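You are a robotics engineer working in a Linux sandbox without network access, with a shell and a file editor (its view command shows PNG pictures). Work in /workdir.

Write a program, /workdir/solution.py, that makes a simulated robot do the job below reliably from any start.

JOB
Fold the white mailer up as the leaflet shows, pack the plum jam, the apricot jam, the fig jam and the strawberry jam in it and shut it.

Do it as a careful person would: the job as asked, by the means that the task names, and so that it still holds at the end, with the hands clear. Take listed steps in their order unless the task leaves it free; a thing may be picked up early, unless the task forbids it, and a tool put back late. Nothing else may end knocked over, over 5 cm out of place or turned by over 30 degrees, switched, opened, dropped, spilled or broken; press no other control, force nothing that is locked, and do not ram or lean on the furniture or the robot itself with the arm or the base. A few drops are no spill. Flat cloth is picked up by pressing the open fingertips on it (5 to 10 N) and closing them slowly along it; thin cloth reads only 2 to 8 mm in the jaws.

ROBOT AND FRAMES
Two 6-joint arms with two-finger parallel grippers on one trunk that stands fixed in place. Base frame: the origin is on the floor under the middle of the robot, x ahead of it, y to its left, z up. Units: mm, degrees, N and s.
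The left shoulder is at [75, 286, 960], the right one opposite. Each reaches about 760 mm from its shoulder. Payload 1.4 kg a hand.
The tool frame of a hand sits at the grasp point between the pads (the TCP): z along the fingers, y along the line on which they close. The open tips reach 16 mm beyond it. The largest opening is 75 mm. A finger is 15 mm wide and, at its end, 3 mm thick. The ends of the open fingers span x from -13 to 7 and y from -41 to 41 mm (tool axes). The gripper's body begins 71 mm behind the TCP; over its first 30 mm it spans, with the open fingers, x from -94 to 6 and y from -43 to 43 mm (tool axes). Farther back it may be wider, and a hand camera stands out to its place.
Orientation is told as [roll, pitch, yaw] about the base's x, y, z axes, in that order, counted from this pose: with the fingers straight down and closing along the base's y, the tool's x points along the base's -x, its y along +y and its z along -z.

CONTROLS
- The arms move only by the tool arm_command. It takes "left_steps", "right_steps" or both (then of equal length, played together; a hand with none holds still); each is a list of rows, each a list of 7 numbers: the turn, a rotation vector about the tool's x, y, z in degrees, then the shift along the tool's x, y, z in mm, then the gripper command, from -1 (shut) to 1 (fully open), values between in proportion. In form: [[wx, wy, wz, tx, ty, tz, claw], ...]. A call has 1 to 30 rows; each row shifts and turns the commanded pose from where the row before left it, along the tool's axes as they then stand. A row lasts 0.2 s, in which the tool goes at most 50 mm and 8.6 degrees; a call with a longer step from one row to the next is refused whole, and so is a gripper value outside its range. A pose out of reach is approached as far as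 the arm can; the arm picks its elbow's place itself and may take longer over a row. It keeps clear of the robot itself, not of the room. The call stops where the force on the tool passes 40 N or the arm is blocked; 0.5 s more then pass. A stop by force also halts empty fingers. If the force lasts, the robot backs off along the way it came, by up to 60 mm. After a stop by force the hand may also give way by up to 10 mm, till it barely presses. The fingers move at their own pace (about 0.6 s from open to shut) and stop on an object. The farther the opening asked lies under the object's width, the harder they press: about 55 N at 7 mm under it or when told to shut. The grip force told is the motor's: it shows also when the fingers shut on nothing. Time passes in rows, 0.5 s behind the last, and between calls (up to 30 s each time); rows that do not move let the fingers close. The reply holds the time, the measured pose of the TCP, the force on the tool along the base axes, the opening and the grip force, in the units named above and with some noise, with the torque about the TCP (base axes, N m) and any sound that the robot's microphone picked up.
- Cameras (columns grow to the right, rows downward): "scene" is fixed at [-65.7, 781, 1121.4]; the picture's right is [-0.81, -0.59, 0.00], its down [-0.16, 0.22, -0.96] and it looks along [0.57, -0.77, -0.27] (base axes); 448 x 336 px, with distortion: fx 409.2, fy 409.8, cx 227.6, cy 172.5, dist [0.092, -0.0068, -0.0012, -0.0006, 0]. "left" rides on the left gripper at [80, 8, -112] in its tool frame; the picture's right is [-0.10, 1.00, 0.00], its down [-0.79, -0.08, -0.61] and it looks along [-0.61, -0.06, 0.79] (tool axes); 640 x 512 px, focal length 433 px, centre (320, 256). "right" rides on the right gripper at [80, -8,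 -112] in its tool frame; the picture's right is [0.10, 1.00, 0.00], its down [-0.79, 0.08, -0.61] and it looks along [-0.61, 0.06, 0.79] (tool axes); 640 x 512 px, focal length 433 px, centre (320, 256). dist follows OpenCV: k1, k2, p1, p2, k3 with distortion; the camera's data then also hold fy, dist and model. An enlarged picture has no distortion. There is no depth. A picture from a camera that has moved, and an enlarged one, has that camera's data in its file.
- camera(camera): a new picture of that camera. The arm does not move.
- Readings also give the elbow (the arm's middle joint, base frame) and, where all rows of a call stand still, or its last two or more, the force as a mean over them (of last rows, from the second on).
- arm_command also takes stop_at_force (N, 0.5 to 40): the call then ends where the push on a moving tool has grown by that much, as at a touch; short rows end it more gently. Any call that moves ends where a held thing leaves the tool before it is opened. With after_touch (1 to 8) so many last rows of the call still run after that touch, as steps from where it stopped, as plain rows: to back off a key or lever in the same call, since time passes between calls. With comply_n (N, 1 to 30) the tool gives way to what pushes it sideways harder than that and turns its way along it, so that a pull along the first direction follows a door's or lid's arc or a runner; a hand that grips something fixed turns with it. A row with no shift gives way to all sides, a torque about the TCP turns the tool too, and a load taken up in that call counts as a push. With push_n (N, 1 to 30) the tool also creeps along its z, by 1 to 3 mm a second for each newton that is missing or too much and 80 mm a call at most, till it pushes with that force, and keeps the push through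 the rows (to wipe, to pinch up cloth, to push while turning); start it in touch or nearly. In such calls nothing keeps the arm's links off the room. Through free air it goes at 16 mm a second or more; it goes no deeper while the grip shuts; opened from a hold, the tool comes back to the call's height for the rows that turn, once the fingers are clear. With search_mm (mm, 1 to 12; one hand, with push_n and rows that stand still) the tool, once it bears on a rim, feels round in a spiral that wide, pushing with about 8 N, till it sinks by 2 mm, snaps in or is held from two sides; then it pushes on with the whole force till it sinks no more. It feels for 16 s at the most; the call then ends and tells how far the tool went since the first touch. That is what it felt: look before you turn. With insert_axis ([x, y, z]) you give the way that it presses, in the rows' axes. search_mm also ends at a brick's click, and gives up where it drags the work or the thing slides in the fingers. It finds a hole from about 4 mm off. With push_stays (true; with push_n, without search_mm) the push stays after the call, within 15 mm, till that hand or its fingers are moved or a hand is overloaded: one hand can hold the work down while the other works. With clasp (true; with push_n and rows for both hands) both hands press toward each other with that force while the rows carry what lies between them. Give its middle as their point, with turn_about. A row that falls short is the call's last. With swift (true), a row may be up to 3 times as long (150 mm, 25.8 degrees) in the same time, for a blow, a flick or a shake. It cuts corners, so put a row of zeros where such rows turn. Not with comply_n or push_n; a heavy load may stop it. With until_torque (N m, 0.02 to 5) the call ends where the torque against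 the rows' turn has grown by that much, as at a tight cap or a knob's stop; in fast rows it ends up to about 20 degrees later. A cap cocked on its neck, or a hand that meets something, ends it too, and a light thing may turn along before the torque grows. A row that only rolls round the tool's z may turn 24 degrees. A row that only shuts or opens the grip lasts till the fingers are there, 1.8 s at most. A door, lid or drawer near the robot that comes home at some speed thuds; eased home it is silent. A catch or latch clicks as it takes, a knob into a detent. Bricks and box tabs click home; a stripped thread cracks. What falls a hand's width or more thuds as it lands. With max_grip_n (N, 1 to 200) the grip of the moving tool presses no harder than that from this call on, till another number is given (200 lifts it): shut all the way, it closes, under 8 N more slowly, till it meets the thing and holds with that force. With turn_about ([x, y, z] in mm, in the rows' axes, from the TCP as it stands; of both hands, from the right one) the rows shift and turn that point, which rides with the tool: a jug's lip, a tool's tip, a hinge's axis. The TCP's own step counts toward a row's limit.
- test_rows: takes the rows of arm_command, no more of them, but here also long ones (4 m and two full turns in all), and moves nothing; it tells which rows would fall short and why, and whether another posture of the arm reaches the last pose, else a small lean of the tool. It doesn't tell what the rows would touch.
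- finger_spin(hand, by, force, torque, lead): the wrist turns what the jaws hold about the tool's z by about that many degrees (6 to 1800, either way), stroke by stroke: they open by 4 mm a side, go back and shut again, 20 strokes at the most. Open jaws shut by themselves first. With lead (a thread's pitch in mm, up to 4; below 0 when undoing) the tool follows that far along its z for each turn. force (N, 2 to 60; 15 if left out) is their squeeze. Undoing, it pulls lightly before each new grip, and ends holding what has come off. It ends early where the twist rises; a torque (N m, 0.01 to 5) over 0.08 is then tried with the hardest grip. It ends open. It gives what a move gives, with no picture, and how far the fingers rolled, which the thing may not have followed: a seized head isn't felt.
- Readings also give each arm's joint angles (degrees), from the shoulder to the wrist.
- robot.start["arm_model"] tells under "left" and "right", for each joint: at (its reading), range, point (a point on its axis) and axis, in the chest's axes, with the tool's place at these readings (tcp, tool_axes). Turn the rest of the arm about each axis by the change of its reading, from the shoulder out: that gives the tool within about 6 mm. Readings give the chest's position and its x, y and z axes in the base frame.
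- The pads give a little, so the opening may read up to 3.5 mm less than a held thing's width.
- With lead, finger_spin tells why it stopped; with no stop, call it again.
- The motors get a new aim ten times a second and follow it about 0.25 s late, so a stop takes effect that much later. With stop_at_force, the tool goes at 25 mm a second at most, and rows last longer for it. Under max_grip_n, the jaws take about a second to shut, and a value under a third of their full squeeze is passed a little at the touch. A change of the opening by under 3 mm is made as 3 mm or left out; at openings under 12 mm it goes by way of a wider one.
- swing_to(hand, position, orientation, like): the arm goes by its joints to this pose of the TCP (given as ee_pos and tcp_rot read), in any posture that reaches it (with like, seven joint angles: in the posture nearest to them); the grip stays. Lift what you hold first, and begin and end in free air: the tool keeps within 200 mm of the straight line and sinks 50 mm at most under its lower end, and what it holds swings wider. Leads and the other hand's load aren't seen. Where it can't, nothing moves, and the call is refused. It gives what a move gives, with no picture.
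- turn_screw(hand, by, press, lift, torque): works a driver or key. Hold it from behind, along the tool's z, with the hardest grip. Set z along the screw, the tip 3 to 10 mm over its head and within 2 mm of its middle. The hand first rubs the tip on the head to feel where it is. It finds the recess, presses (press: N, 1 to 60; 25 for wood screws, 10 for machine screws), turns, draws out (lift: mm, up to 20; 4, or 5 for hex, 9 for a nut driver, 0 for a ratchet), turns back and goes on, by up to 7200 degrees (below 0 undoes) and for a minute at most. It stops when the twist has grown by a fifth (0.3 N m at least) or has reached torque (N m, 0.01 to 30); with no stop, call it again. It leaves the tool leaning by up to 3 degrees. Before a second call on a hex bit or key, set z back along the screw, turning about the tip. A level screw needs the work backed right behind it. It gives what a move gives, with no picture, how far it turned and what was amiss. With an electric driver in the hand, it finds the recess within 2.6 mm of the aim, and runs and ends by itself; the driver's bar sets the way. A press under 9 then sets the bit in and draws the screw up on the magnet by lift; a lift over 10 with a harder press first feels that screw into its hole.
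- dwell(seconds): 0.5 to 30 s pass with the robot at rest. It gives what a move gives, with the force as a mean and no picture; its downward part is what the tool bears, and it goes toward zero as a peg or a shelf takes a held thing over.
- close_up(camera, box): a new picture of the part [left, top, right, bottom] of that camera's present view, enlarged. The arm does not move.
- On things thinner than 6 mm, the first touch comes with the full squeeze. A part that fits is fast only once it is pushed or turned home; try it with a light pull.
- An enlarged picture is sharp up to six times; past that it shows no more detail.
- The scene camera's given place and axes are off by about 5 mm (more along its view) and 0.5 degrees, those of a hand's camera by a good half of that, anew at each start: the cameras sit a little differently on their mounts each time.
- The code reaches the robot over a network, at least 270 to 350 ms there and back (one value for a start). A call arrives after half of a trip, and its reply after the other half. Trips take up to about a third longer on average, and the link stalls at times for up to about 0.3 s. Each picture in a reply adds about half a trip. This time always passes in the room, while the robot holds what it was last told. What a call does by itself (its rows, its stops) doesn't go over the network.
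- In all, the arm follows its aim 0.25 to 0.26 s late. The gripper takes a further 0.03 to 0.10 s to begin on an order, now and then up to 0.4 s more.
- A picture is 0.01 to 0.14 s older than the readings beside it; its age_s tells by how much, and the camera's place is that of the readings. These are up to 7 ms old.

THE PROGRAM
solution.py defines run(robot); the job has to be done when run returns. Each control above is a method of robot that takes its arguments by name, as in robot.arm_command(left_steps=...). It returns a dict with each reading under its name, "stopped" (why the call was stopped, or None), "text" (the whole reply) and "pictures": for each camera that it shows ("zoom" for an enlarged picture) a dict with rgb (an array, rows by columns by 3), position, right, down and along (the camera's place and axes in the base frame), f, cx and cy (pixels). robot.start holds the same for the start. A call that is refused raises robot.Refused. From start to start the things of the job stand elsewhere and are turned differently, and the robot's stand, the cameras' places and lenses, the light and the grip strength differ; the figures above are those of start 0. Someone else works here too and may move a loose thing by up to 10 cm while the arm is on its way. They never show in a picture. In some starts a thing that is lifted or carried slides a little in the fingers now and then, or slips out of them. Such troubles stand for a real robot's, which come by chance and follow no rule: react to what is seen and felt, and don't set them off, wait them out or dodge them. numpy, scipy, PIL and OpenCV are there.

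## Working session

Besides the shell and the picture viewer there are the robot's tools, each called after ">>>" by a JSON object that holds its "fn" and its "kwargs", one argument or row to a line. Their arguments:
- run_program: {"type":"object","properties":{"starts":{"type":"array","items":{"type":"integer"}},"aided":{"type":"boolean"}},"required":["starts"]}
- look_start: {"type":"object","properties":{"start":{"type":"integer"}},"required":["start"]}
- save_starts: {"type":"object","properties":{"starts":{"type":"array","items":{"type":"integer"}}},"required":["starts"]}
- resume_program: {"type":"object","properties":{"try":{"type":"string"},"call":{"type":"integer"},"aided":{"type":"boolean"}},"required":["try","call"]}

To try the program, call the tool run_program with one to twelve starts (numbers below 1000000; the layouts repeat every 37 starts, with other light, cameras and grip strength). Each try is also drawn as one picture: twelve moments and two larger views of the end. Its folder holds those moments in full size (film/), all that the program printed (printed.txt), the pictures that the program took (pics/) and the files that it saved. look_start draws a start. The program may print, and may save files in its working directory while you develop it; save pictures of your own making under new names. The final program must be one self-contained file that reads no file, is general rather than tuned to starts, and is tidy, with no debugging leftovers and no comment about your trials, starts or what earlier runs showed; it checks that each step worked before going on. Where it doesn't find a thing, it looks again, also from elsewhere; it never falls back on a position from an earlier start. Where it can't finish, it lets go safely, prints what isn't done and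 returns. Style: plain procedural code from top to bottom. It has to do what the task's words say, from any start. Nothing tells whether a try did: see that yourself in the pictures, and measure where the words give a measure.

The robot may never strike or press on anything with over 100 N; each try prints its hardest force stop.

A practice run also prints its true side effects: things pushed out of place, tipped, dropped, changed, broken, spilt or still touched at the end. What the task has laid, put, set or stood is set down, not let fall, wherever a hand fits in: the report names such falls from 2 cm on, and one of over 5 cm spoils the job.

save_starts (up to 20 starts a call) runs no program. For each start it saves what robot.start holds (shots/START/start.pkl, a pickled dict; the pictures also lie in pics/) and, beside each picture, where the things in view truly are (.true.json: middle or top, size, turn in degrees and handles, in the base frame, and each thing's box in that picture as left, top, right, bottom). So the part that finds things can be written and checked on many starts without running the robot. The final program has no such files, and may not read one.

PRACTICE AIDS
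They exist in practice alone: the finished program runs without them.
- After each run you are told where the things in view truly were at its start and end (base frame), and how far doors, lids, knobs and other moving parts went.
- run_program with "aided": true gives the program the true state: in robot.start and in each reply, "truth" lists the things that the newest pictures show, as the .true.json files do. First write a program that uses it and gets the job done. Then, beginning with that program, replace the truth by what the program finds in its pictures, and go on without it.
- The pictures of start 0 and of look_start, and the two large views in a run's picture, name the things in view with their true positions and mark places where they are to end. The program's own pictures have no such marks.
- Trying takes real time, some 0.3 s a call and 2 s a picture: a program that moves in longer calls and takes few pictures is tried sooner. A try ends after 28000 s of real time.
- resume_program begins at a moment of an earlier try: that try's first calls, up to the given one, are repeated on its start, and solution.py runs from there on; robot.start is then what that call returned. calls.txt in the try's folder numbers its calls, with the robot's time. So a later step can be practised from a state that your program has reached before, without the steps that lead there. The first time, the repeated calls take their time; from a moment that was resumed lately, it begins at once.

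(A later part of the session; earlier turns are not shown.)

View /workdir/pics/m.png

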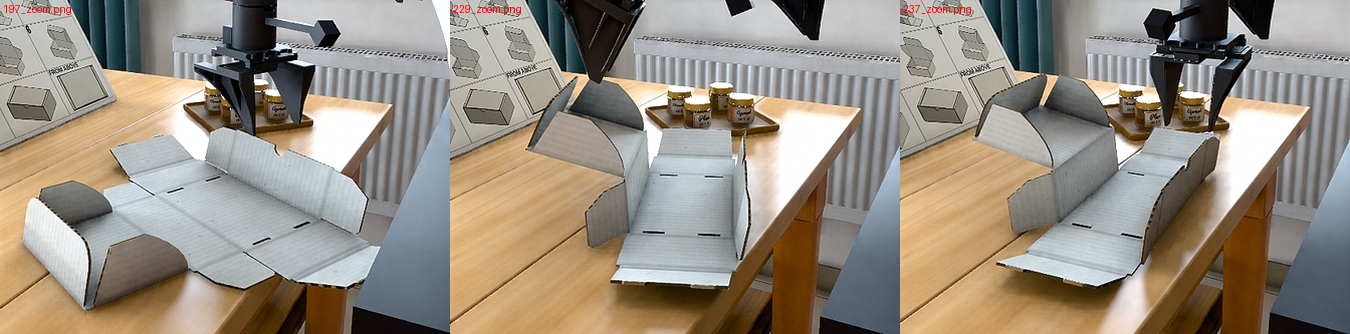

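```bash
cd /workdir && ls && ls src dev && wc -l src/* dev/*.py && cat src/a_geo.py src/b_card.py
```

```text
__pycache__
dev
pics
runs
shots
solution.py
src
start0
summ.py
dev:
base.py
bf.py
bf2.py
cal1.py
cal2.py
cal3.py
card.py
comp.py
dry.py
e1.py
e10.py
e2.py
e3.py
e4.py
e5.py
e6.py
e7.py
e8.py
e9.py
h.py
kin.py
kinfit.py
last.sh
lay.py
mk.sh
mont.py
off.py
rect.py
s.py
s_old.py
vis0.py
x.py

src:
a_geo.py
b_card.py
c_est.py
d_move.py
e_find.py
  109 src/a_geo.py
   89 src/b_card.py
  285 src/c_est.py
  149 src/d_move.py
   38 src/e_find.py
   67 dev/base.py
   21 dev/bf.py
   35 dev/bf2.py
   18 dev/cal1.py
   62 dev/cal2.py
   74 dev/cal3.py
   58 dev/card.py
   22 dev/comp.py
   27 dev/dry.py
   16 dev/e1.py
   13 dev/e10.py
   23 dev/e2.py
   12 dev/e3.py
   25 dev/e4.py
   10 dev/e5.py
   20 dev/e6.py
    7 dev/e7.py
    5 dev/e8.py
   16 dev/e9.py
  138 dev/h.py
   38 dev/kin.py
   16 dev/kinfit.py
   19 dev/lay.py
   13 dev/mont.py
    8 dev/off.py
   14 dev/rect.py
  138 dev/s.py
   63 dev/s_old.py
   40 dev/vis0.py
   41 dev/x.py
 1729 total
"""Folds a roll-end mailer from its flat blank, packs four jars of jam in it and shuts it.

Units are mm, degrees and N. A pose is a pair (TCP position, tool axes).
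"""
import re
from types import SimpleNamespace

import cv2
import numpy as np

TABLE = 770.0
SIDE = {'left': 1.0, 'right': -1.0}
UP = np.array([0.0, 0.0, 1.0])
S = SimpleNamespace()


class Unfinished(Exception):
    """A step of the job could not be done."""


# ---------------------------------------------------------------- geometry

def rot(vector):
    return cv2.Rodrigues(np.radians(np.asarray(vector, float)))[0]


def rot_vector(R):
    return np.degrees(cv2.Rodrigues(R)[0][:, 0])


def heading(azimuth):
    return np.array([np.cos(np.radians(azimuth)), np.sin(np.radians(azimuth)), 0.0])


def wrapped(angle):
    return (angle + 180.0) % 360.0 - 180.0


def tool_axes(yaw, toward=0.0, lean=0.0):
    """The tool points down, is turned by yaw, then leans till its fingers point toward an azimuth."""
    return rot(lean * heading(toward - 90)) @ rot(yaw * UP) @ np.diag([-1.0, 1.0, -1.0])


def roll_pitch_yaw(R):
    M = R @ tool_axes(0)
    return np.degrees([np.arctan2(M[2, 1], M[2, 2]), -np.arcsin(M[2, 0]), np.arctan2(M[1, 0], M[0, 0])])


# ---------------------------------------------------------------- the arms

JOINT_LOW = np.array([-148.0, -88, 2, -88, 2, -118])
JOINT_HIGH = np.array([173.0, 118, 175, 88, 178, 118])
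JOINT_STIFFNESS = np.array([300.0, 330, 260, 14, 14, 8])    # N m / rad, motor and gears together
MOTOR_GIVE = np.array([0.12, 0.12, 0.15, 3.7, 4.3, 6.3])     # degrees / N m
FRICTION_LAG = np.array([0.08, 0.18, 0.25, 0.6, 0.4, 0.25])
TIP = 16.0


def joints_for(hand, p, R):
    """The joint angles of a pose, and the reach that is to spare there."""
    s = SIDE[hand]
    z = R[:, 2]
    wrist = p - 166.3 * z - 44.0 * R[:, 0] - [60, 300 * s, 960]
    azimuth = np.arctan2(wrist[1], wrist[0])
    out = heading(np.degrees(azimuth))
    pitch = np.arctan2(-z[2], z @ out)
    swing = np.arcsin(np.clip(z @ np.cross(UP, out), -1, 1))
    back = -(out * np.sin(pitch) + UP * np.cos(pitch))
    roll = np.arctan2(np.cross(back, R[:, 0]) @ z, back @ R[:, 0])
    r, h = wrist @ out - 20 - 74 * np.cos(pitch), wrist[2] + 74 * np.sin(pitch)
    upper, fore = 264.0, 252.24
    d = np.clip(np.hypot(r, h), 30, upper + fore - 1e-6)
    shoulder = np.arctan2(r, h) - np.arccos((upper ** 2 + d ** 2 - fore ** 2) / (2 * upper * d))
    elbow = np.pi - np.arccos((upper ** 2 + fore ** 2 - d ** 2) / (2 * upper * fore)) + np.arctan2(60, 245)
    q = [-s * azimuth, shoulder, elbow, pitch - shoulder - elbow + np.pi / 2, np.pi / 2 + s * swing, -s * roll]
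    return np.degrees(q), upper + fore - np.hypot(r, h)


def margin(hand, p, R):
    q, spare = joints_for(hand, p, R)
    return min(np.min(q - JOINT_LOW), np.min(JOINT_HIGH - q), spare)


def chain(hand, q):
    """The pose at these joint angles, with each joint's axis and a point on it."""
    s = SIDE[hand]
    offsets = ([60, 300 * s, 960], [20, 0, 0], [0, 0, 264], [245, 0, 60], [74, 0, 0], [0, 0, 0])
    own_axes = ([0, 0, -s], [0, 1, 0], [0, 1, 0], [0, 1, 0], [0, 0, s], [-s, 0, 0])
    p, A, points, axes = np.zeros(3), np.eye(3), [], []
    for offset, axis, angle in zip(offsets, np.array(own_axes, float), q - [0, 0, 90, 0, 90, 0]):
        p = p + A @ offset
        points.append(p)
        axes.append(A @ axis)
        A = A @ rot(axis * angle)
    R = A @ [[0, 0, 1], [0, 1, 0], [-1, 0, 0]]
    return p + R @ [44, 0, 166.3], R, np.array(points), np.array(axes)


def torques(points, axes, at, force):
    """The joint torques in N m that a force at a point gives."""
    return np.sum(axes * np.cross(at - points, force), axis=1) / 1000


def gravity(hand, q):
    p, R, points, axes = chain(hand, q)
    masses = ((1.0, points[2], 1), (0.8, points[3], 2), (0.4, points[4], 3), (0.7, p + R @ [-44, 0, -100], 5))
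    return sum(torques(points, axes, at, -9.81 * m * UP) * (np.arange(6) <= last) for m, at, last in masses)


# ---------------------------------------------------------------- the mailer
# Its own frame: u runs from the front wall to the lid, v to the left, z up, from the middle of the floor.

CARD = 2.8


def mirrored(points, su=1, sv=1):
    return [(su * u, sv * v) for u, v in points]


def symmetric(half):
    return half + mirrored(half[::-1], sv=-1)


def die_line():
    """For each panel its parent, a point on its crease, the way it lies from there, and its outline."""
    notch = [(-120 + 10.5 * np.cos(a), 10.5 * np.sin(a)) for a in np.radians([15, 45, 70, 90])]
    corner = [(265 + 22 * np.sin(a), 49.5 + 22 * np.cos(a)) for a in np.radians([0, 22, 45, 68, 90])]
    ear = [(59, 84.8), (59, 132), (63, 136.3), (100, 136.3), (114.3, 113), (117, 84.8)]
    wing = [(122, 76.7), (123.5, 89), (131, 102), (145, 115), (169, 128.5), (203, 128.5), (222, 76.7)]
    panels = {
        'floor': (None, (0, 0), (0, 0), symmetric([(-57.5, 88.2), (57.5, 88.2)])),
        'front': ('floor', (-57.5, 0), (-1, 0), symmetric(notch + [(-120, 84.8), (-57.5, 84.8)])),
        'back': ('floor', (57.5, 0), (1, 0), symmetric([(57.5, 84.5), (120.5, 84.5)])),
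        'lid': ('back', (120.5, 0), (1, 0), symmetric([(120.5, 76.7), (231, 76.7)])),
        'tuck': ('lid', (231, 0), (1, 0), symmetric([(231, 71.5)] + corner))}
    for s in (1, -1):
        strips = (('outer', 'floor', 88.2, 57.5, 151.3, 57.5), ('top', ('outer', s), 151.3, 53.8, 158, 53.5),
                  ('inner', ('top', s), 158, 53.5, 216, 50.5))
        for name, parent, v0, u0, v1, u1 in strips:
            panels[name, s] = (parent, (0, v0 * s), (0, s), mirrored([(-u0, v0), (-u1, v1), (u1, v1), (u0, v0)], sv=s))
        panels['front ear', s] = ('front', (0, 84.8 * s), (0, s), mirrored(ear, -1, s))
        panels['back ear', s] = ('back', (0, 84.8 * s), (0, s), mirrored(ear, 1, s))
        panels['wing', s] = ('lid', (0, 76.7 * s), (0, s), mirrored(wing, 1, s))
    return panels


PANELS = die_line()
CREASES = list(PANELS)[1:]
SLOTS = [mirrored([(18, 79.5), (18, 83.5), (41, 83.5), (41, 79.5)], su, sv) for su in (1, -1) for sv in (1, -1)]


def panel_frames(folds):
    """For each panel (R, t), which take (u, v, height over the card's mid-plane) into the mailer's frame."""
    frames = {'floor': (np.eye(3), CARD / 2 * UP)}
    for name in CREASES:
        parent, at, way, _ = PANELS[name]
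        R, t = frames[parent]
        Q, at = rot(np.array([way[1], -way[0], 0.0]) * folds.get(name, 0.0)), np.array([*at, 0.0])
        frames[name] = (R @ Q, t + R @ (at - Q @ at))
    return frames


def within(outline, point):
    return cv2.pointPolygonTest(np.float32(outline), (float(point[0]), float(point[1])), False) >= 0


def edge_samples(step=5.0):
    """Rows of (panel number, u, v, outward normal, whether it is a cut edge) along every panel's outline."""
    rows = []
    for k, (name, (_, _, _, outline)) in enumerate(PANELS.items()):
        for ring in [outline] + (SLOTS if name == 'floor' else []):
            corners = np.array(ring, float)
            for a, b in zip(corners, np.roll(corners, -1, axis=0)):
                length = np.linalg.norm(b - a)
                if length < step:
                    continue
                normal = np.array([b[1] - a[1], a[0] - b[0]]) / length
                if within(ring, (a + b) / 2 + 0.3 * normal) == (ring is outline):
                    normal = -normal
                for share in (np.arange(length // step) + 0.5) / (length // step):
                    point = a + (b - a) * share
                    joined = ring is outline and any(within(p[3], point + 0.4 * normal) for p in PANELS.values())
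                    rows.append([k, *point, *normal, not joined])
    return np.array(rows)


def panel_raster():
    """The panel number at each half millimetre of the blank, from u = -130 and v = -230; 255 is air."""
    raster = np.full((920, 860), 255, np.uint8)
    for k, outline in [*enumerate(p[3] for p in PANELS.values()), *((255, slot) for slot in SLOTS)]:
        cv2.fillPoly(raster, [np.int32(np.round((np.array(outline) + [130, 230]) * 2))], k)
    return raster


EDGES = edge_samples()
RASTER = panel_raster()
```

```bash
cd /workdir && cat src/c_est.py src/d_move.py src/e_find.py
```

```text
# ---------------------------------------------------------------- what is known, and how well
# One vector S.x with its covariance S.P holds, for each arm, how the true joints differ from their readings and
# how the camera sits; then the mailer's place on the table and the angle of each crease.

OFFSET, FLEX, SLACK, LAG, PLAY, MOUNT = (np.arange(a, b) for a, b in ((0, 6), (6, 10), (10, 12), (12, 18), (18, 24), (24, 30)))
ARM = {'left': np.arange(30), 'right': 30 + np.arange(30)}
BOX = 60 + np.arange(3)
FOLD = {name: 63 + k for k, name in enumerate(CREASES)}
PLAY_SPREAD = 0.22
ARM_SPREAD = np.r_[[1.5, 2, 2, 2, 2, 2], [0.15, 0.3, 0.6, 0.6], [0.4, 0.4], [0.25] + [0.1] * 5, [PLAY_SPREAD] * 6,
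                   [2.5, 2, 3, 0.3, 0.3, 0.3]]


def begin_estimate():
    S.x = np.zeros(63 + len(CREASES))
    S.x[BOX] = 420, 200, 0
    S.P = np.diag(np.r_[ARM_SPREAD, ARM_SPREAD, [200, 200, 90], np.zeros(len(CREASES))] ** 2)


def expect(index, value, spread):
    """Replaces what was known about these numbers."""
    S.x[index] = value
    S.P[index, :] = 0
    S.P[:, index] = 0
    S.P[index, index] = np.square(spread)


def doubt(index, spread):
    S.P[index, index] += np.square(spread)


def folds(x):
    return {name: x[k] for name, k in FOLD.items()}


def fold(name):
    return S.x[FOLD[name]]


def box_frame(x):
    return np.array([*x[BOX[:2]], TABLE]), rot(x[BOX[2]] * UP)


def world(point):
    origin, A = box_frame(S.x)
    return origin + np.asarray(point, float) @ A.T


def joint_error(x, hand, load, way):
    """True minus read joint angles, under these gravity torques and after moving this way."""
    a = x[ARM[hand]]
    return (a[OFFSET] + a[PLAY] + a[LAG] * way + np.r_[0, a[FLEX], 0] * load
            + np.r_[0, 0, 0, a[SLACK], 0] * np.tanh(load / 0.1))


def read_joints(hand):
    roll, pitch, yaw = S.reading[hand + '_tcp_rot']
    R = rot([0, 0, yaw]) @ rot([0, pitch, 0]) @ rot([roll, 0, 0]) @ tool_axes(0)
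    return joints_for(hand, np.array(S.reading[hand + '_ee_pos'], float), R)[0]


def true_pose(hand):
    q = read_joints(hand)
    return chain(hand, q + joint_error(S.x, hand, gravity(hand, q), S.way[hand]))[:2]


def gap(hand):
    return S.reading[hand + '_finger_gap']


def update(residuals, prior, free, scale, noise):
    """Moves S.x to where it best explains residuals(x), outliers aside; returns the covariance there."""
    mean, P = prior
    free = free[np.diag(P)[free] > 1e-8]
    for _ in range(2):
        r = residuals(S.x)
        J = np.zeros((len(r), len(mean)))
        for k in free:
            x = S.x.copy()
            x[k] += 0.01
            J[:, k] = (residuals(x) - r) / 0.01
        weighted = J.T / (noise ** 2 * (1 + (r / scale) ** 2))
        posterior = np.linalg.solve(np.eye(len(mean)) + P @ weighted @ J, P)
        S.x = mean + posterior @ weighted @ (J @ (S.x - mean) - r)
    return (posterior + posterior.T) / 2


# ---------------------------------------------------------------- pictures

FINGER = np.array([(x, y, z) for z, back, thick in ((16, -4, 3), (-11, -23, 7), (-37, -42, 18), (-51, -58, 25), (-62, -75, 25))
                   for x in (back, 6) for y in (0, thick)], float)


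def camera_mount(x, hand):
    """The camera's place and its right, down and along axes in the tool's frame."""
    s = SIDE[hand]
    along = np.array([-0.6095, -0.0597 * s, 0.7906])
    right = np.array([-0.0975 * s, 0.9952, 0.0])
    a = x[ARM[hand]][MOUNT]
    return a[:3] + [80, 7.85 * s, -111.45], rot(a[3:]) @ np.column_stack([right, np.cross(along, right), along])


def camera_pose(x, view):
    p, R = chain(view.hand, view.q + joint_error(x, view.hand, view.load, view.way))[:2]
    place, axes = camera_mount(x, view.hand)
    return p + R @ place, R @ axes


def project(view, camera, points):
    local = (points - camera[0]) @ camera[1]
    return view.centre + view.f * local[..., :2] / np.maximum(local[..., 2:], 1.0)


def rays(view, camera, pixels):
    flat = (pixels - view.centre) / view.f
    return np.concatenate([flat, np.ones_like(flat[..., :1])], axis=-1) @ camera[1].T


def sample(image, pixels):
    """The image's values at these pixels, zero beyond its border."""
    pixels = np.float32(pixels)
    values = cv2.remap(image, pixels.reshape(len(pixels), -1, 2), None, cv2.INTER_LINEAR)
    return values.reshape(pixels.shape[:-1] + image.shape[2:])


def make_view(hand, picture):
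    """A hand camera's picture with the arm's state, its log brightness and warmth, and where the gripper is not."""
    q = read_joints(hand)
    logs = np.log(cv2.GaussianBlur(picture['rgb'].astype(np.float32), (0, 0), 0.7) + 12)
    view = SimpleNamespace(hand=hand, q=q, load=gravity(hand, q), way=S.way[hand].copy(), gap=gap(hand), rgb=picture['rgb'],
                           f=picture['f'], centre=np.array([picture['cx'], picture['cy']]) - 0.5,
                           bright=logs.mean(axis=2), warm=logs[..., 0] - logs[..., 2])
    view.clear = np.ones(view.bright.shape, np.float32)
    view.clear[385:] = 0
    for s in (1, -1):
        finger = project(view, camera_mount(S.x, hand), (FINGER + [0, view.gap / 2, 0]) * [1, s, 1])
        for k in range(0, len(FINGER) - 4, 4):
            cv2.fillConvexPoly(view.clear, cv2.convexHull(np.int32(finger[k:k + 8])), 0)
    view.clear = cv2.erode(view.clear, np.ones((15, 15)), borderValue=0)
    return view


def look(hand):
    return make_view(hand, S.robot.camera(camera=hand)['pictures'][hand])


def fit_fingertips(views):
    """Finds how the camera sits on its gripper from where the open fingertips show in these views."""
    view = views[0]
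    grey = np.percentile([v.rgb.mean(axis=2) for v in views], 70, axis=0).astype(np.float32)
    tips = np.array([[5.7, s * (view.gap / 2 + 2), 15.6] for s in (1, -1)])
    seen = []
    for u, v in np.int32(project(view, camera_mount(S.x, view.hand), tips)) - 25:
        patch = cv2.resize(grey[v:v + 60, u:u + 50], None, fx=4, fy=4)
        dark = patch < (np.percentile(patch[-30:], 10) + np.median(patch[:40])) / 2
        labels = cv2.connectedComponents(np.uint8(dark))[1]
        rows, columns = np.nonzero(labels == np.bincount(labels[-8:][dark[-8:]], minlength=1).argmax())
        seen.append([u + columns[rows < rows.min() + 10].mean() / 4 - 0.4, v + rows.min() / 4 - 0.5])
    S.P = update(lambda x: (project(view, camera_mount(x, view.hand), tips) - seen).ravel(),
                 (S.x, S.P), ARM[view.hand][MOUNT], 25, 1.0)


def panel_poses(x):
    origin, A = box_frame(x)
    frames = panel_frames(folds(x))
    return np.array([A @ frames[name][0] for name in PANELS]), np.array([origin + A @ frames[name][1] for name in PANELS])


def on_panels(poses, panel, points):
    return np.einsum('nij,nj->ni', poses[0][panel], points) + poses[1][panel]


def first_panel(poses, eye, directions):
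    """The number of the panel that each ray meets first, or -1."""
    first, nearest = np.full(directions.shape[:-1], -1), np.full(directions.shape[:-1], np.inf)
    for k, (R, t) in enumerate(zip(*poses)):
        start, along = (eye - t) @ R, directions @ R
        depth = -start[2] / np.where(np.abs(along[..., 2]) < 1e-9, 1e-9, along[..., 2])
        cell = np.int32(np.clip((start[:2] + depth[..., None] * along[..., :2] + [130.25, 230.25]) * 2, 0, [859, 919]))
        hit = (RASTER[cell[..., 1], cell[..., 0]] == k) & (depth > 0) & (depth < nearest)
        first[hit], nearest[hit] = k, depth[hit]
    return first


def cardness(view):
    """For each pixel 1 where it looks like white card, -1 where it is coloured, 0 where it is dark or hidden."""
    top = np.percentile(view.bright[view.clear > 0], 90)
    return np.clip((0.27 - view.warm) / 0.1, -1, 1) * np.clip((view.bright - top + 1.0) / 0.3, 0, 1) * view.clear


def table_grid(middle, half, cell):
    steps = np.arange(-half, half + 1e-6, cell)
    x, y = np.meshgrid(middle[0] + steps, middle[1] + steps)
    return np.dstack([x, y, np.full_like(x, TABLE)])


def search_mailer(views, span, turn):
    """Slides and turns the mailer's shape over the table as the views show it; returns the best pose and its score."""
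    cell, half = 4.0, 320.0
    cameras = [camera_pose(S.x, view) for view in views]
    origin = box_frame(S.x)[0]
    grid = table_grid(origin, half + span, cell)
    seen = sum(sample(cardness(view), project(view, camera, grid)) for view, camera in zip(views, cameras))
    shape = np.float32(first_panel(panel_poses(S.x), cameras[0][0], table_grid(origin, half, cell) - cameras[0][0]) >= 0)
    rim = cv2.dilate(shape, np.ones((11, 11))) - shape
    core = cv2.erode(shape, np.ones((11, 11)))
    template = shape - 0.7 * core - rim
    best = (-np.inf,)
    for angle in np.arange(-turn, turn + 1e-6, 3.0):
        M = cv2.getRotationMatrix2D((half / cell, half / cell), -angle, 1)
        scores = cv2.matchTemplate(np.float32(np.clip(seen, -1, 1)), cv2.warpAffine(template, M, template.shape), cv2.TM_CCORR)
        _, score, _, (column, row) = cv2.minMaxLoc(scores)
        best = max(best, (score / np.abs(template).sum(), column * cell - span, row * cell - span, angle))
    return S.x[BOX] + best[1:], best[0]


def match_edges(view, reach):
    """Finds the mailer's outline against the table within reach pixels of where it should be."""
    camera, poses = camera_pose(S.x, view), panel_poses(S.x)
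    panel = EDGES[:, 0].astype(int)
    facing = np.sign(np.sum((camera[0] - poses[1]) * poses[0][:, :, 2], axis=1))
    points = np.c_[EDGES[:, 1:3], facing[panel] * CARD / 2]
    outward = np.c_[EDGES[:, 3:5], np.zeros(len(EDGES))]

    def pixels(local):
        return project(view, camera, on_panels(poses, panel, local))

    at = pixels(points)
    normal = (pixels(points + np.cross(outward, UP)) - at)[:, ::-1] * [1, -1]
    normal /= np.linalg.norm(normal, axis=1, keepdims=True) + 1e-9
    normal *= np.sign(np.sum(normal * (pixels(points + outward) - at), axis=1, keepdims=True))
    middle = pixels(points * [1, 1, 0])
    inside, outside = (first_panel(poses, camera[0], rays(view, camera, middle + d * normal)) for d in (-4, 4))
    use = (inside == panel) & (outside < 0) & (sample(view.clear, at) > 0.99)
    if use.sum() < 10:
        return None
    panel, points, at, normal = panel[use], points[use], at[use], normal[use]
    steps = np.arange(-reach - 3, reach + 6.01, 0.5)
    line = at[:, None] + steps[:, None] * normal[:, None]
    bright, warm = sample(view.bright, line), sample(view.warm, line)
    white = np.percentile(warm[:, :4], 35)
    card = np.clip(1 - (warm - white - 0.08) / 0.3, 0, 1)
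    drop = (card[:, :-4] - card[:, 4:])[:, :-6] * (bright[:, :-10] > np.median(bright[:, :4]) - 0.7)
    k, rows = np.clip(drop.argmax(axis=1), 1, drop.shape[1] - 2), np.arange(len(drop))
    before, peak, after = drop[rows, k - 1], drop[rows, k], drop[rows, k + 1]
    offset = steps[k + 2] + 0.25 * np.clip((before - after) / np.minimum(before - 2 * peak + after, -1e-6), -2, 2)
    found = (peak > 0.2) & (warm[rows, k + 10] > white + 0.2) & (bright[rows, k + 10] > bright[rows, k] - 1.6)
    return SimpleNamespace(panel=panel[found], points=points[found], normal=normal[found], tried=panel,
                           target=(at + offset[:, None] * normal)[found])


def edge_residuals(x, view, edges):
    at = project(view, camera_pose(x, view), on_panels(panel_poses(x), edges.panel, edges.points))
    return np.sum((at - edges.target) * edges.normal, axis=1)


def fit_view(view, reaches=(14, 7, 4), guess=None):
    """Refines the estimate by one view, starting from a guess at the mailer's pose if one is given.

    Returns the share of the outline in view that fits; a view that fits badly changes nothing.
    """
    prior = (S.x, S.P)
    free = np.r_[ARM[view.hand], BOX, list(FOLD.values())]
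    if guess is not None:
        corners = np.array([[u, v, 0.0] for u in (-80, 120) for v in (-120, 120)])

        def corner_pixels(x):
            origin, A = box_frame(x)
            return project(view, camera_pose(x, view), origin + corners @ A.T).ravel()

        S.x = S.x.copy()
        S.x[BOX] = guess
        target = corner_pixels(S.x)
        update(lambda x: corner_pixels(x) - target, prior, free, 1e3, 2.0)
    for reach in reaches:
        edges = match_edges(view, reach)
        if edges is None or len(edges.panel) < 15:
            S.x = prior[0]
            return 0.0
        P = update(lambda x: edge_residuals(x, view, edges), prior, free, max(reach / 3, 1.2), max(reach / 2, 2.5))
    share = np.sum(np.abs(edge_residuals(S.x, view, edges)) < 2) / len(edges.tried)
    S.x, S.P = (S.x, P) if share > 0.25 else prior
    return share


# ---------------------------------------------------------------- moving

def aim(pose, grip=None, force=(0, 0, 0), off=0.0, shut=False):
    """A way point: the true pose, the opening, and the force to give there at a fingertip off the middle.

    With shut the jaws are told to close all the way, and the opening is the one that they should stop at.
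    """
    return SimpleNamespace(p=np.asarray(pose[0], float), R=pose[1], grip=grip, force=np.asarray(force, float), off=off, shut=shut)


def take_reading(reply):
    S.reading = reply
    for hand in SIDE:
        q = read_joints(hand)
        kept = np.ones(len(S.x))
        kept[ARM[hand][PLAY]] = np.exp(-np.abs(q - S.joints[hand]) / 30)
        S.x = S.x * kept
        S.P = S.P * np.outer(kept, kept) + np.diag((1 - kept ** 2) * PLAY_SPREAD ** 2)
        S.way[hand] = np.clip(S.way[hand] + (q - S.joints[hand]) / 0.4, -1, 1)
        S.joints[hand] = q


def forget_aim(hand):
    """After a stop the commanded pose is no longer known, and is reckoned from the readings."""
    q = read_joints(hand)
    p, _, points, axes = chain(hand, q)
    load = torques(points, axes, p, S.reading[hand + '_contact_force']) + axes @ S.reading[hand + '_ft_torque']
    S.command[hand], S.reckoned[hand] = chain(hand, q - MOTOR_GIVE * load)[:2], True
    S.aim[hand] = aim(true_pose(hand), S.aim[hand].grip if hand in S.aim else gap(hand))


def rows_through(hand, points):
    """Rows for arm_command, with the arm's errors and its give under each point's force allowed for."""
    rows, way, last = [], S.way[hand], joints_for(hand, S.aim[hand].p, S.aim[hand].R)[0]
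    for point in points:
        q = joints_for(hand, point.p, point.R)[0]
        way, last = np.clip(way + (q - last) / 0.4, -1, 1), q
        give = np.degrees(torques(*chain(hand, q)[2:], point.p + point.R @ [0, point.off, TIP], point.force) / JOINT_STIFFNESS)
        p, R = chain(hand, q - joint_error(S.x, hand, gravity(hand, q), way) + give + FRICTION_LAG * way)[:2]
        p0, R0 = S.command[hand]
        turn, shift = rot_vector(R0.T @ R), p - p0
        count = int(max(np.linalg.norm(turn) / 8.5, np.linalg.norm(shift) / 49)) + 1
        for k in range(count):
            step = (R0 @ rot(turn * k / count)).T @ shift / count
            rows.append([*map(float, turn / count), *map(float, step), -1.0 if point.shut else float(np.clip(point.grip / 37.5 - 1, -1, 1))])
        S.command[hand], S.aim[hand] = (p, R), point
    return rows


def between(hand, points, step):
    """The way points with straight steps of at most this length filled in."""
    last, out = S.aim[hand], []
    for point in points:
        grip = last.grip if point.grip is None else point.grip
        turn = rot_vector(last.R.T @ point.R)
        count = int(max(np.linalg.norm(point.p - last.p) / step, np.linalg.norm(turn) / min(7, step / 2),
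                        np.linalg.norm(point.force - last.force) / 3)) + 1
        for share in np.arange(1, count + 1) / count:
            out.append(aim((last.p + (point.p - last.p) * share, last.R @ rot(turn * share)), last.grip + (grip - last.grip) * share,
                           last.force + (point.force - last.force) * share, last.off + (point.off - last.off) * share, point.shut))
        last = out[-1]
    return out


def move(step=30.0, rest=1, options=None, carrying=False, **ways):
    """Takes one hand or both through their way points; tells whether the move ran to its end.

    Card that comes out of the jaws is no reason to stop unless something is being carried.
    """
    filled = {hand: between(hand, points, step) for hand, points in ways.items()}
    for hand, points in filled.items():
        if min(margin(hand, point.p, point.R) for point in points) < -1:
            raise Unfinished(f'the {hand} arm cannot reach where it has to go')
    count = max(map(len, filled.values())) + rest
    filled = {hand: points + points[-1:] * (count - len(points)) for hand, points in filled.items()}
    done = 0
    while done < count:
        rows = {hand + '_steps': rows_through(hand, points[done:done + 26]) for hand, points in filled.items()}
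        length = max(map(len, rows.values()))
        for own in rows.values():
            own += [[0.0] * 6 + own[-1][6:]] * (length - len(own))
        reply = S.robot.arm_command(**rows, **(options or {}))
        take_reading(reply)
        if not reply['stopped'] and 'out of reach' not in reply['text']:
            done += 26
            continue
        for hand in ways:
            forget_aim(hand)
        row = re.search(r'stopped in row (\d+).*left the tool', reply['text'])
        if carrying or not row:
            return False
        done += max(int(row[1]) - 1, 1)
    return True


def swing(hand, pose, grip=None, floor=TABLE + 150):
    """Way points that turn the joints evenly to a pose, with the TCP kept over a height between the ends."""
    start, end = joints_for(hand, S.aim[hand].p, S.aim[hand].R)[0], joints_for(hand, *pose)[0]
    count = int(np.abs(end - start).max() / 5) + 1
    points = [aim(chain(hand, start + (end - start) * k / count)[:2], grip) for k in range(1, count + 1)]
    return points


def view_pose(target, distance, R):
    """The pose with these axes from which the camera sees the target just beyond the fingertips."""
    return target - R @ (np.array([80, 0, -111]) + distance * np.array([-0.44, 0, 0.9])), R


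def begin(robot):
    S.robot, S.reading = robot, robot.start
    begin_estimate()
    S.joints = {hand: read_joints(hand) for hand in SIDE}
    S.way = {hand: np.zeros(6) for hand in SIDE}
    S.command, S.aim, S.reckoned = {}, {}, {}
    for hand in SIDE:
        forget_aim(hand)


def at(point, axes, grip=0.0, finger=0, force=(0, 0, 0), shut=False):
    """A way point told in the mailer's frame: where the fingertips are, or the inner edge of one of them."""
    A = box_frame(S.x)[1]
    R = A @ axes
    off = finger * (grip / 2 + 0.7)
    return aim((world(point) - R @ [0, off, TIP], R), grip, A @ np.asarray(force, float), off, shut)


def shifted(point, shift, grip=None):
    return aim((point.p + shift, point.R), point.grip if grip is None else grip)


def on(panel, angles, point, axes, grip=0.0, finger=0, force=(0, 0, 0), shut=False):
    """A way point that rides with a panel when the creases stand at these angles; told as for the flat blank."""
    R, t = panel_frames({**folds(S.x), **angles})[panel]
    return at(t + R @ np.asarray(point, float), R @ axes, grip, finger, force, shut)


def go(hand, point):
    """Goes through free air to a way point, turning the joints evenly."""
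    move(**{hand: swing(hand, (point.p, point.R), point.grip)})
    if S.reckoned[hand]:
        p, R = S.command[hand]
        like = np.insert(joints_for(hand, p, R)[0], 2, 0)
        try:
            take_reading(S.robot.swing_to(hand=hand, position=p.tolist(), orientation=roll_pitch_yaw(R).tolist(), like=like.tolist()))
            S.reckoned[hand] = False
        except S.robot.Refused:
            pass


# ---------------------------------------------------------------- finding the blank, and the arms' errors with it

def park(hand):
    s = SIDE[hand]
    move(**{hand: swing(hand, (np.array([290, 480 * s, 970]), tool_axes(20 * s)), 75)})


def outward(hand, point):
    """The azimuth from the arm's foot to a point."""
    return np.degrees(np.arctan2(point[1] - 300 * SIDE[hand], point[0] - 60))


def calibrate(hand):
    """Looks at the flat blank in several postures."""
    middle = world([20, 0, 0])
    middle[0] = np.clip(middle[0], 380, 450)
    views = []
    if hand == 'left':
        plans = [(0, 0, 0, 300), (80, 0, 15, 240), (60, 90, 25, 240), (0, -90, 25, 240), (-80, 0, 10, 260),
                 (-70, -90, 20, 220), (0, 90, 25, 220), (0, 180, 10, 240), (0, 0, 25, 240)]
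    else:
        middle[1] = min(middle[1] - 50, 200)
        plans = [(0, 0, 20, 300), (-90, 0, 30, 240), (-90, 0, 42, 220), (-50, 20, 35, 240), (50, -20, 35, 240), (90, 0, 38, 240)]
    azimuth = outward(hand, middle)
    for yaw, toward, lean, distance in plans:
        for nearer in range(0, 200, 20):
            pose = view_pose(middle - nearer * heading(azimuth), distance, tool_axes(azimuth + yaw, azimuth + toward, lean))
            if margin(hand, *pose) > 4:
                move(rest=2, **{hand: swing(hand, pose, 75)})
                views.append(look(hand))
                if len(views) == 1:
                    fit_view(views[0], (20, 10, 6, 4), search_mailer(views, 60, 9)[0])
                else:
                    fit_view(views[-1], (24, 14, 7, 4))
                break
    fit_fingertips(views)
```

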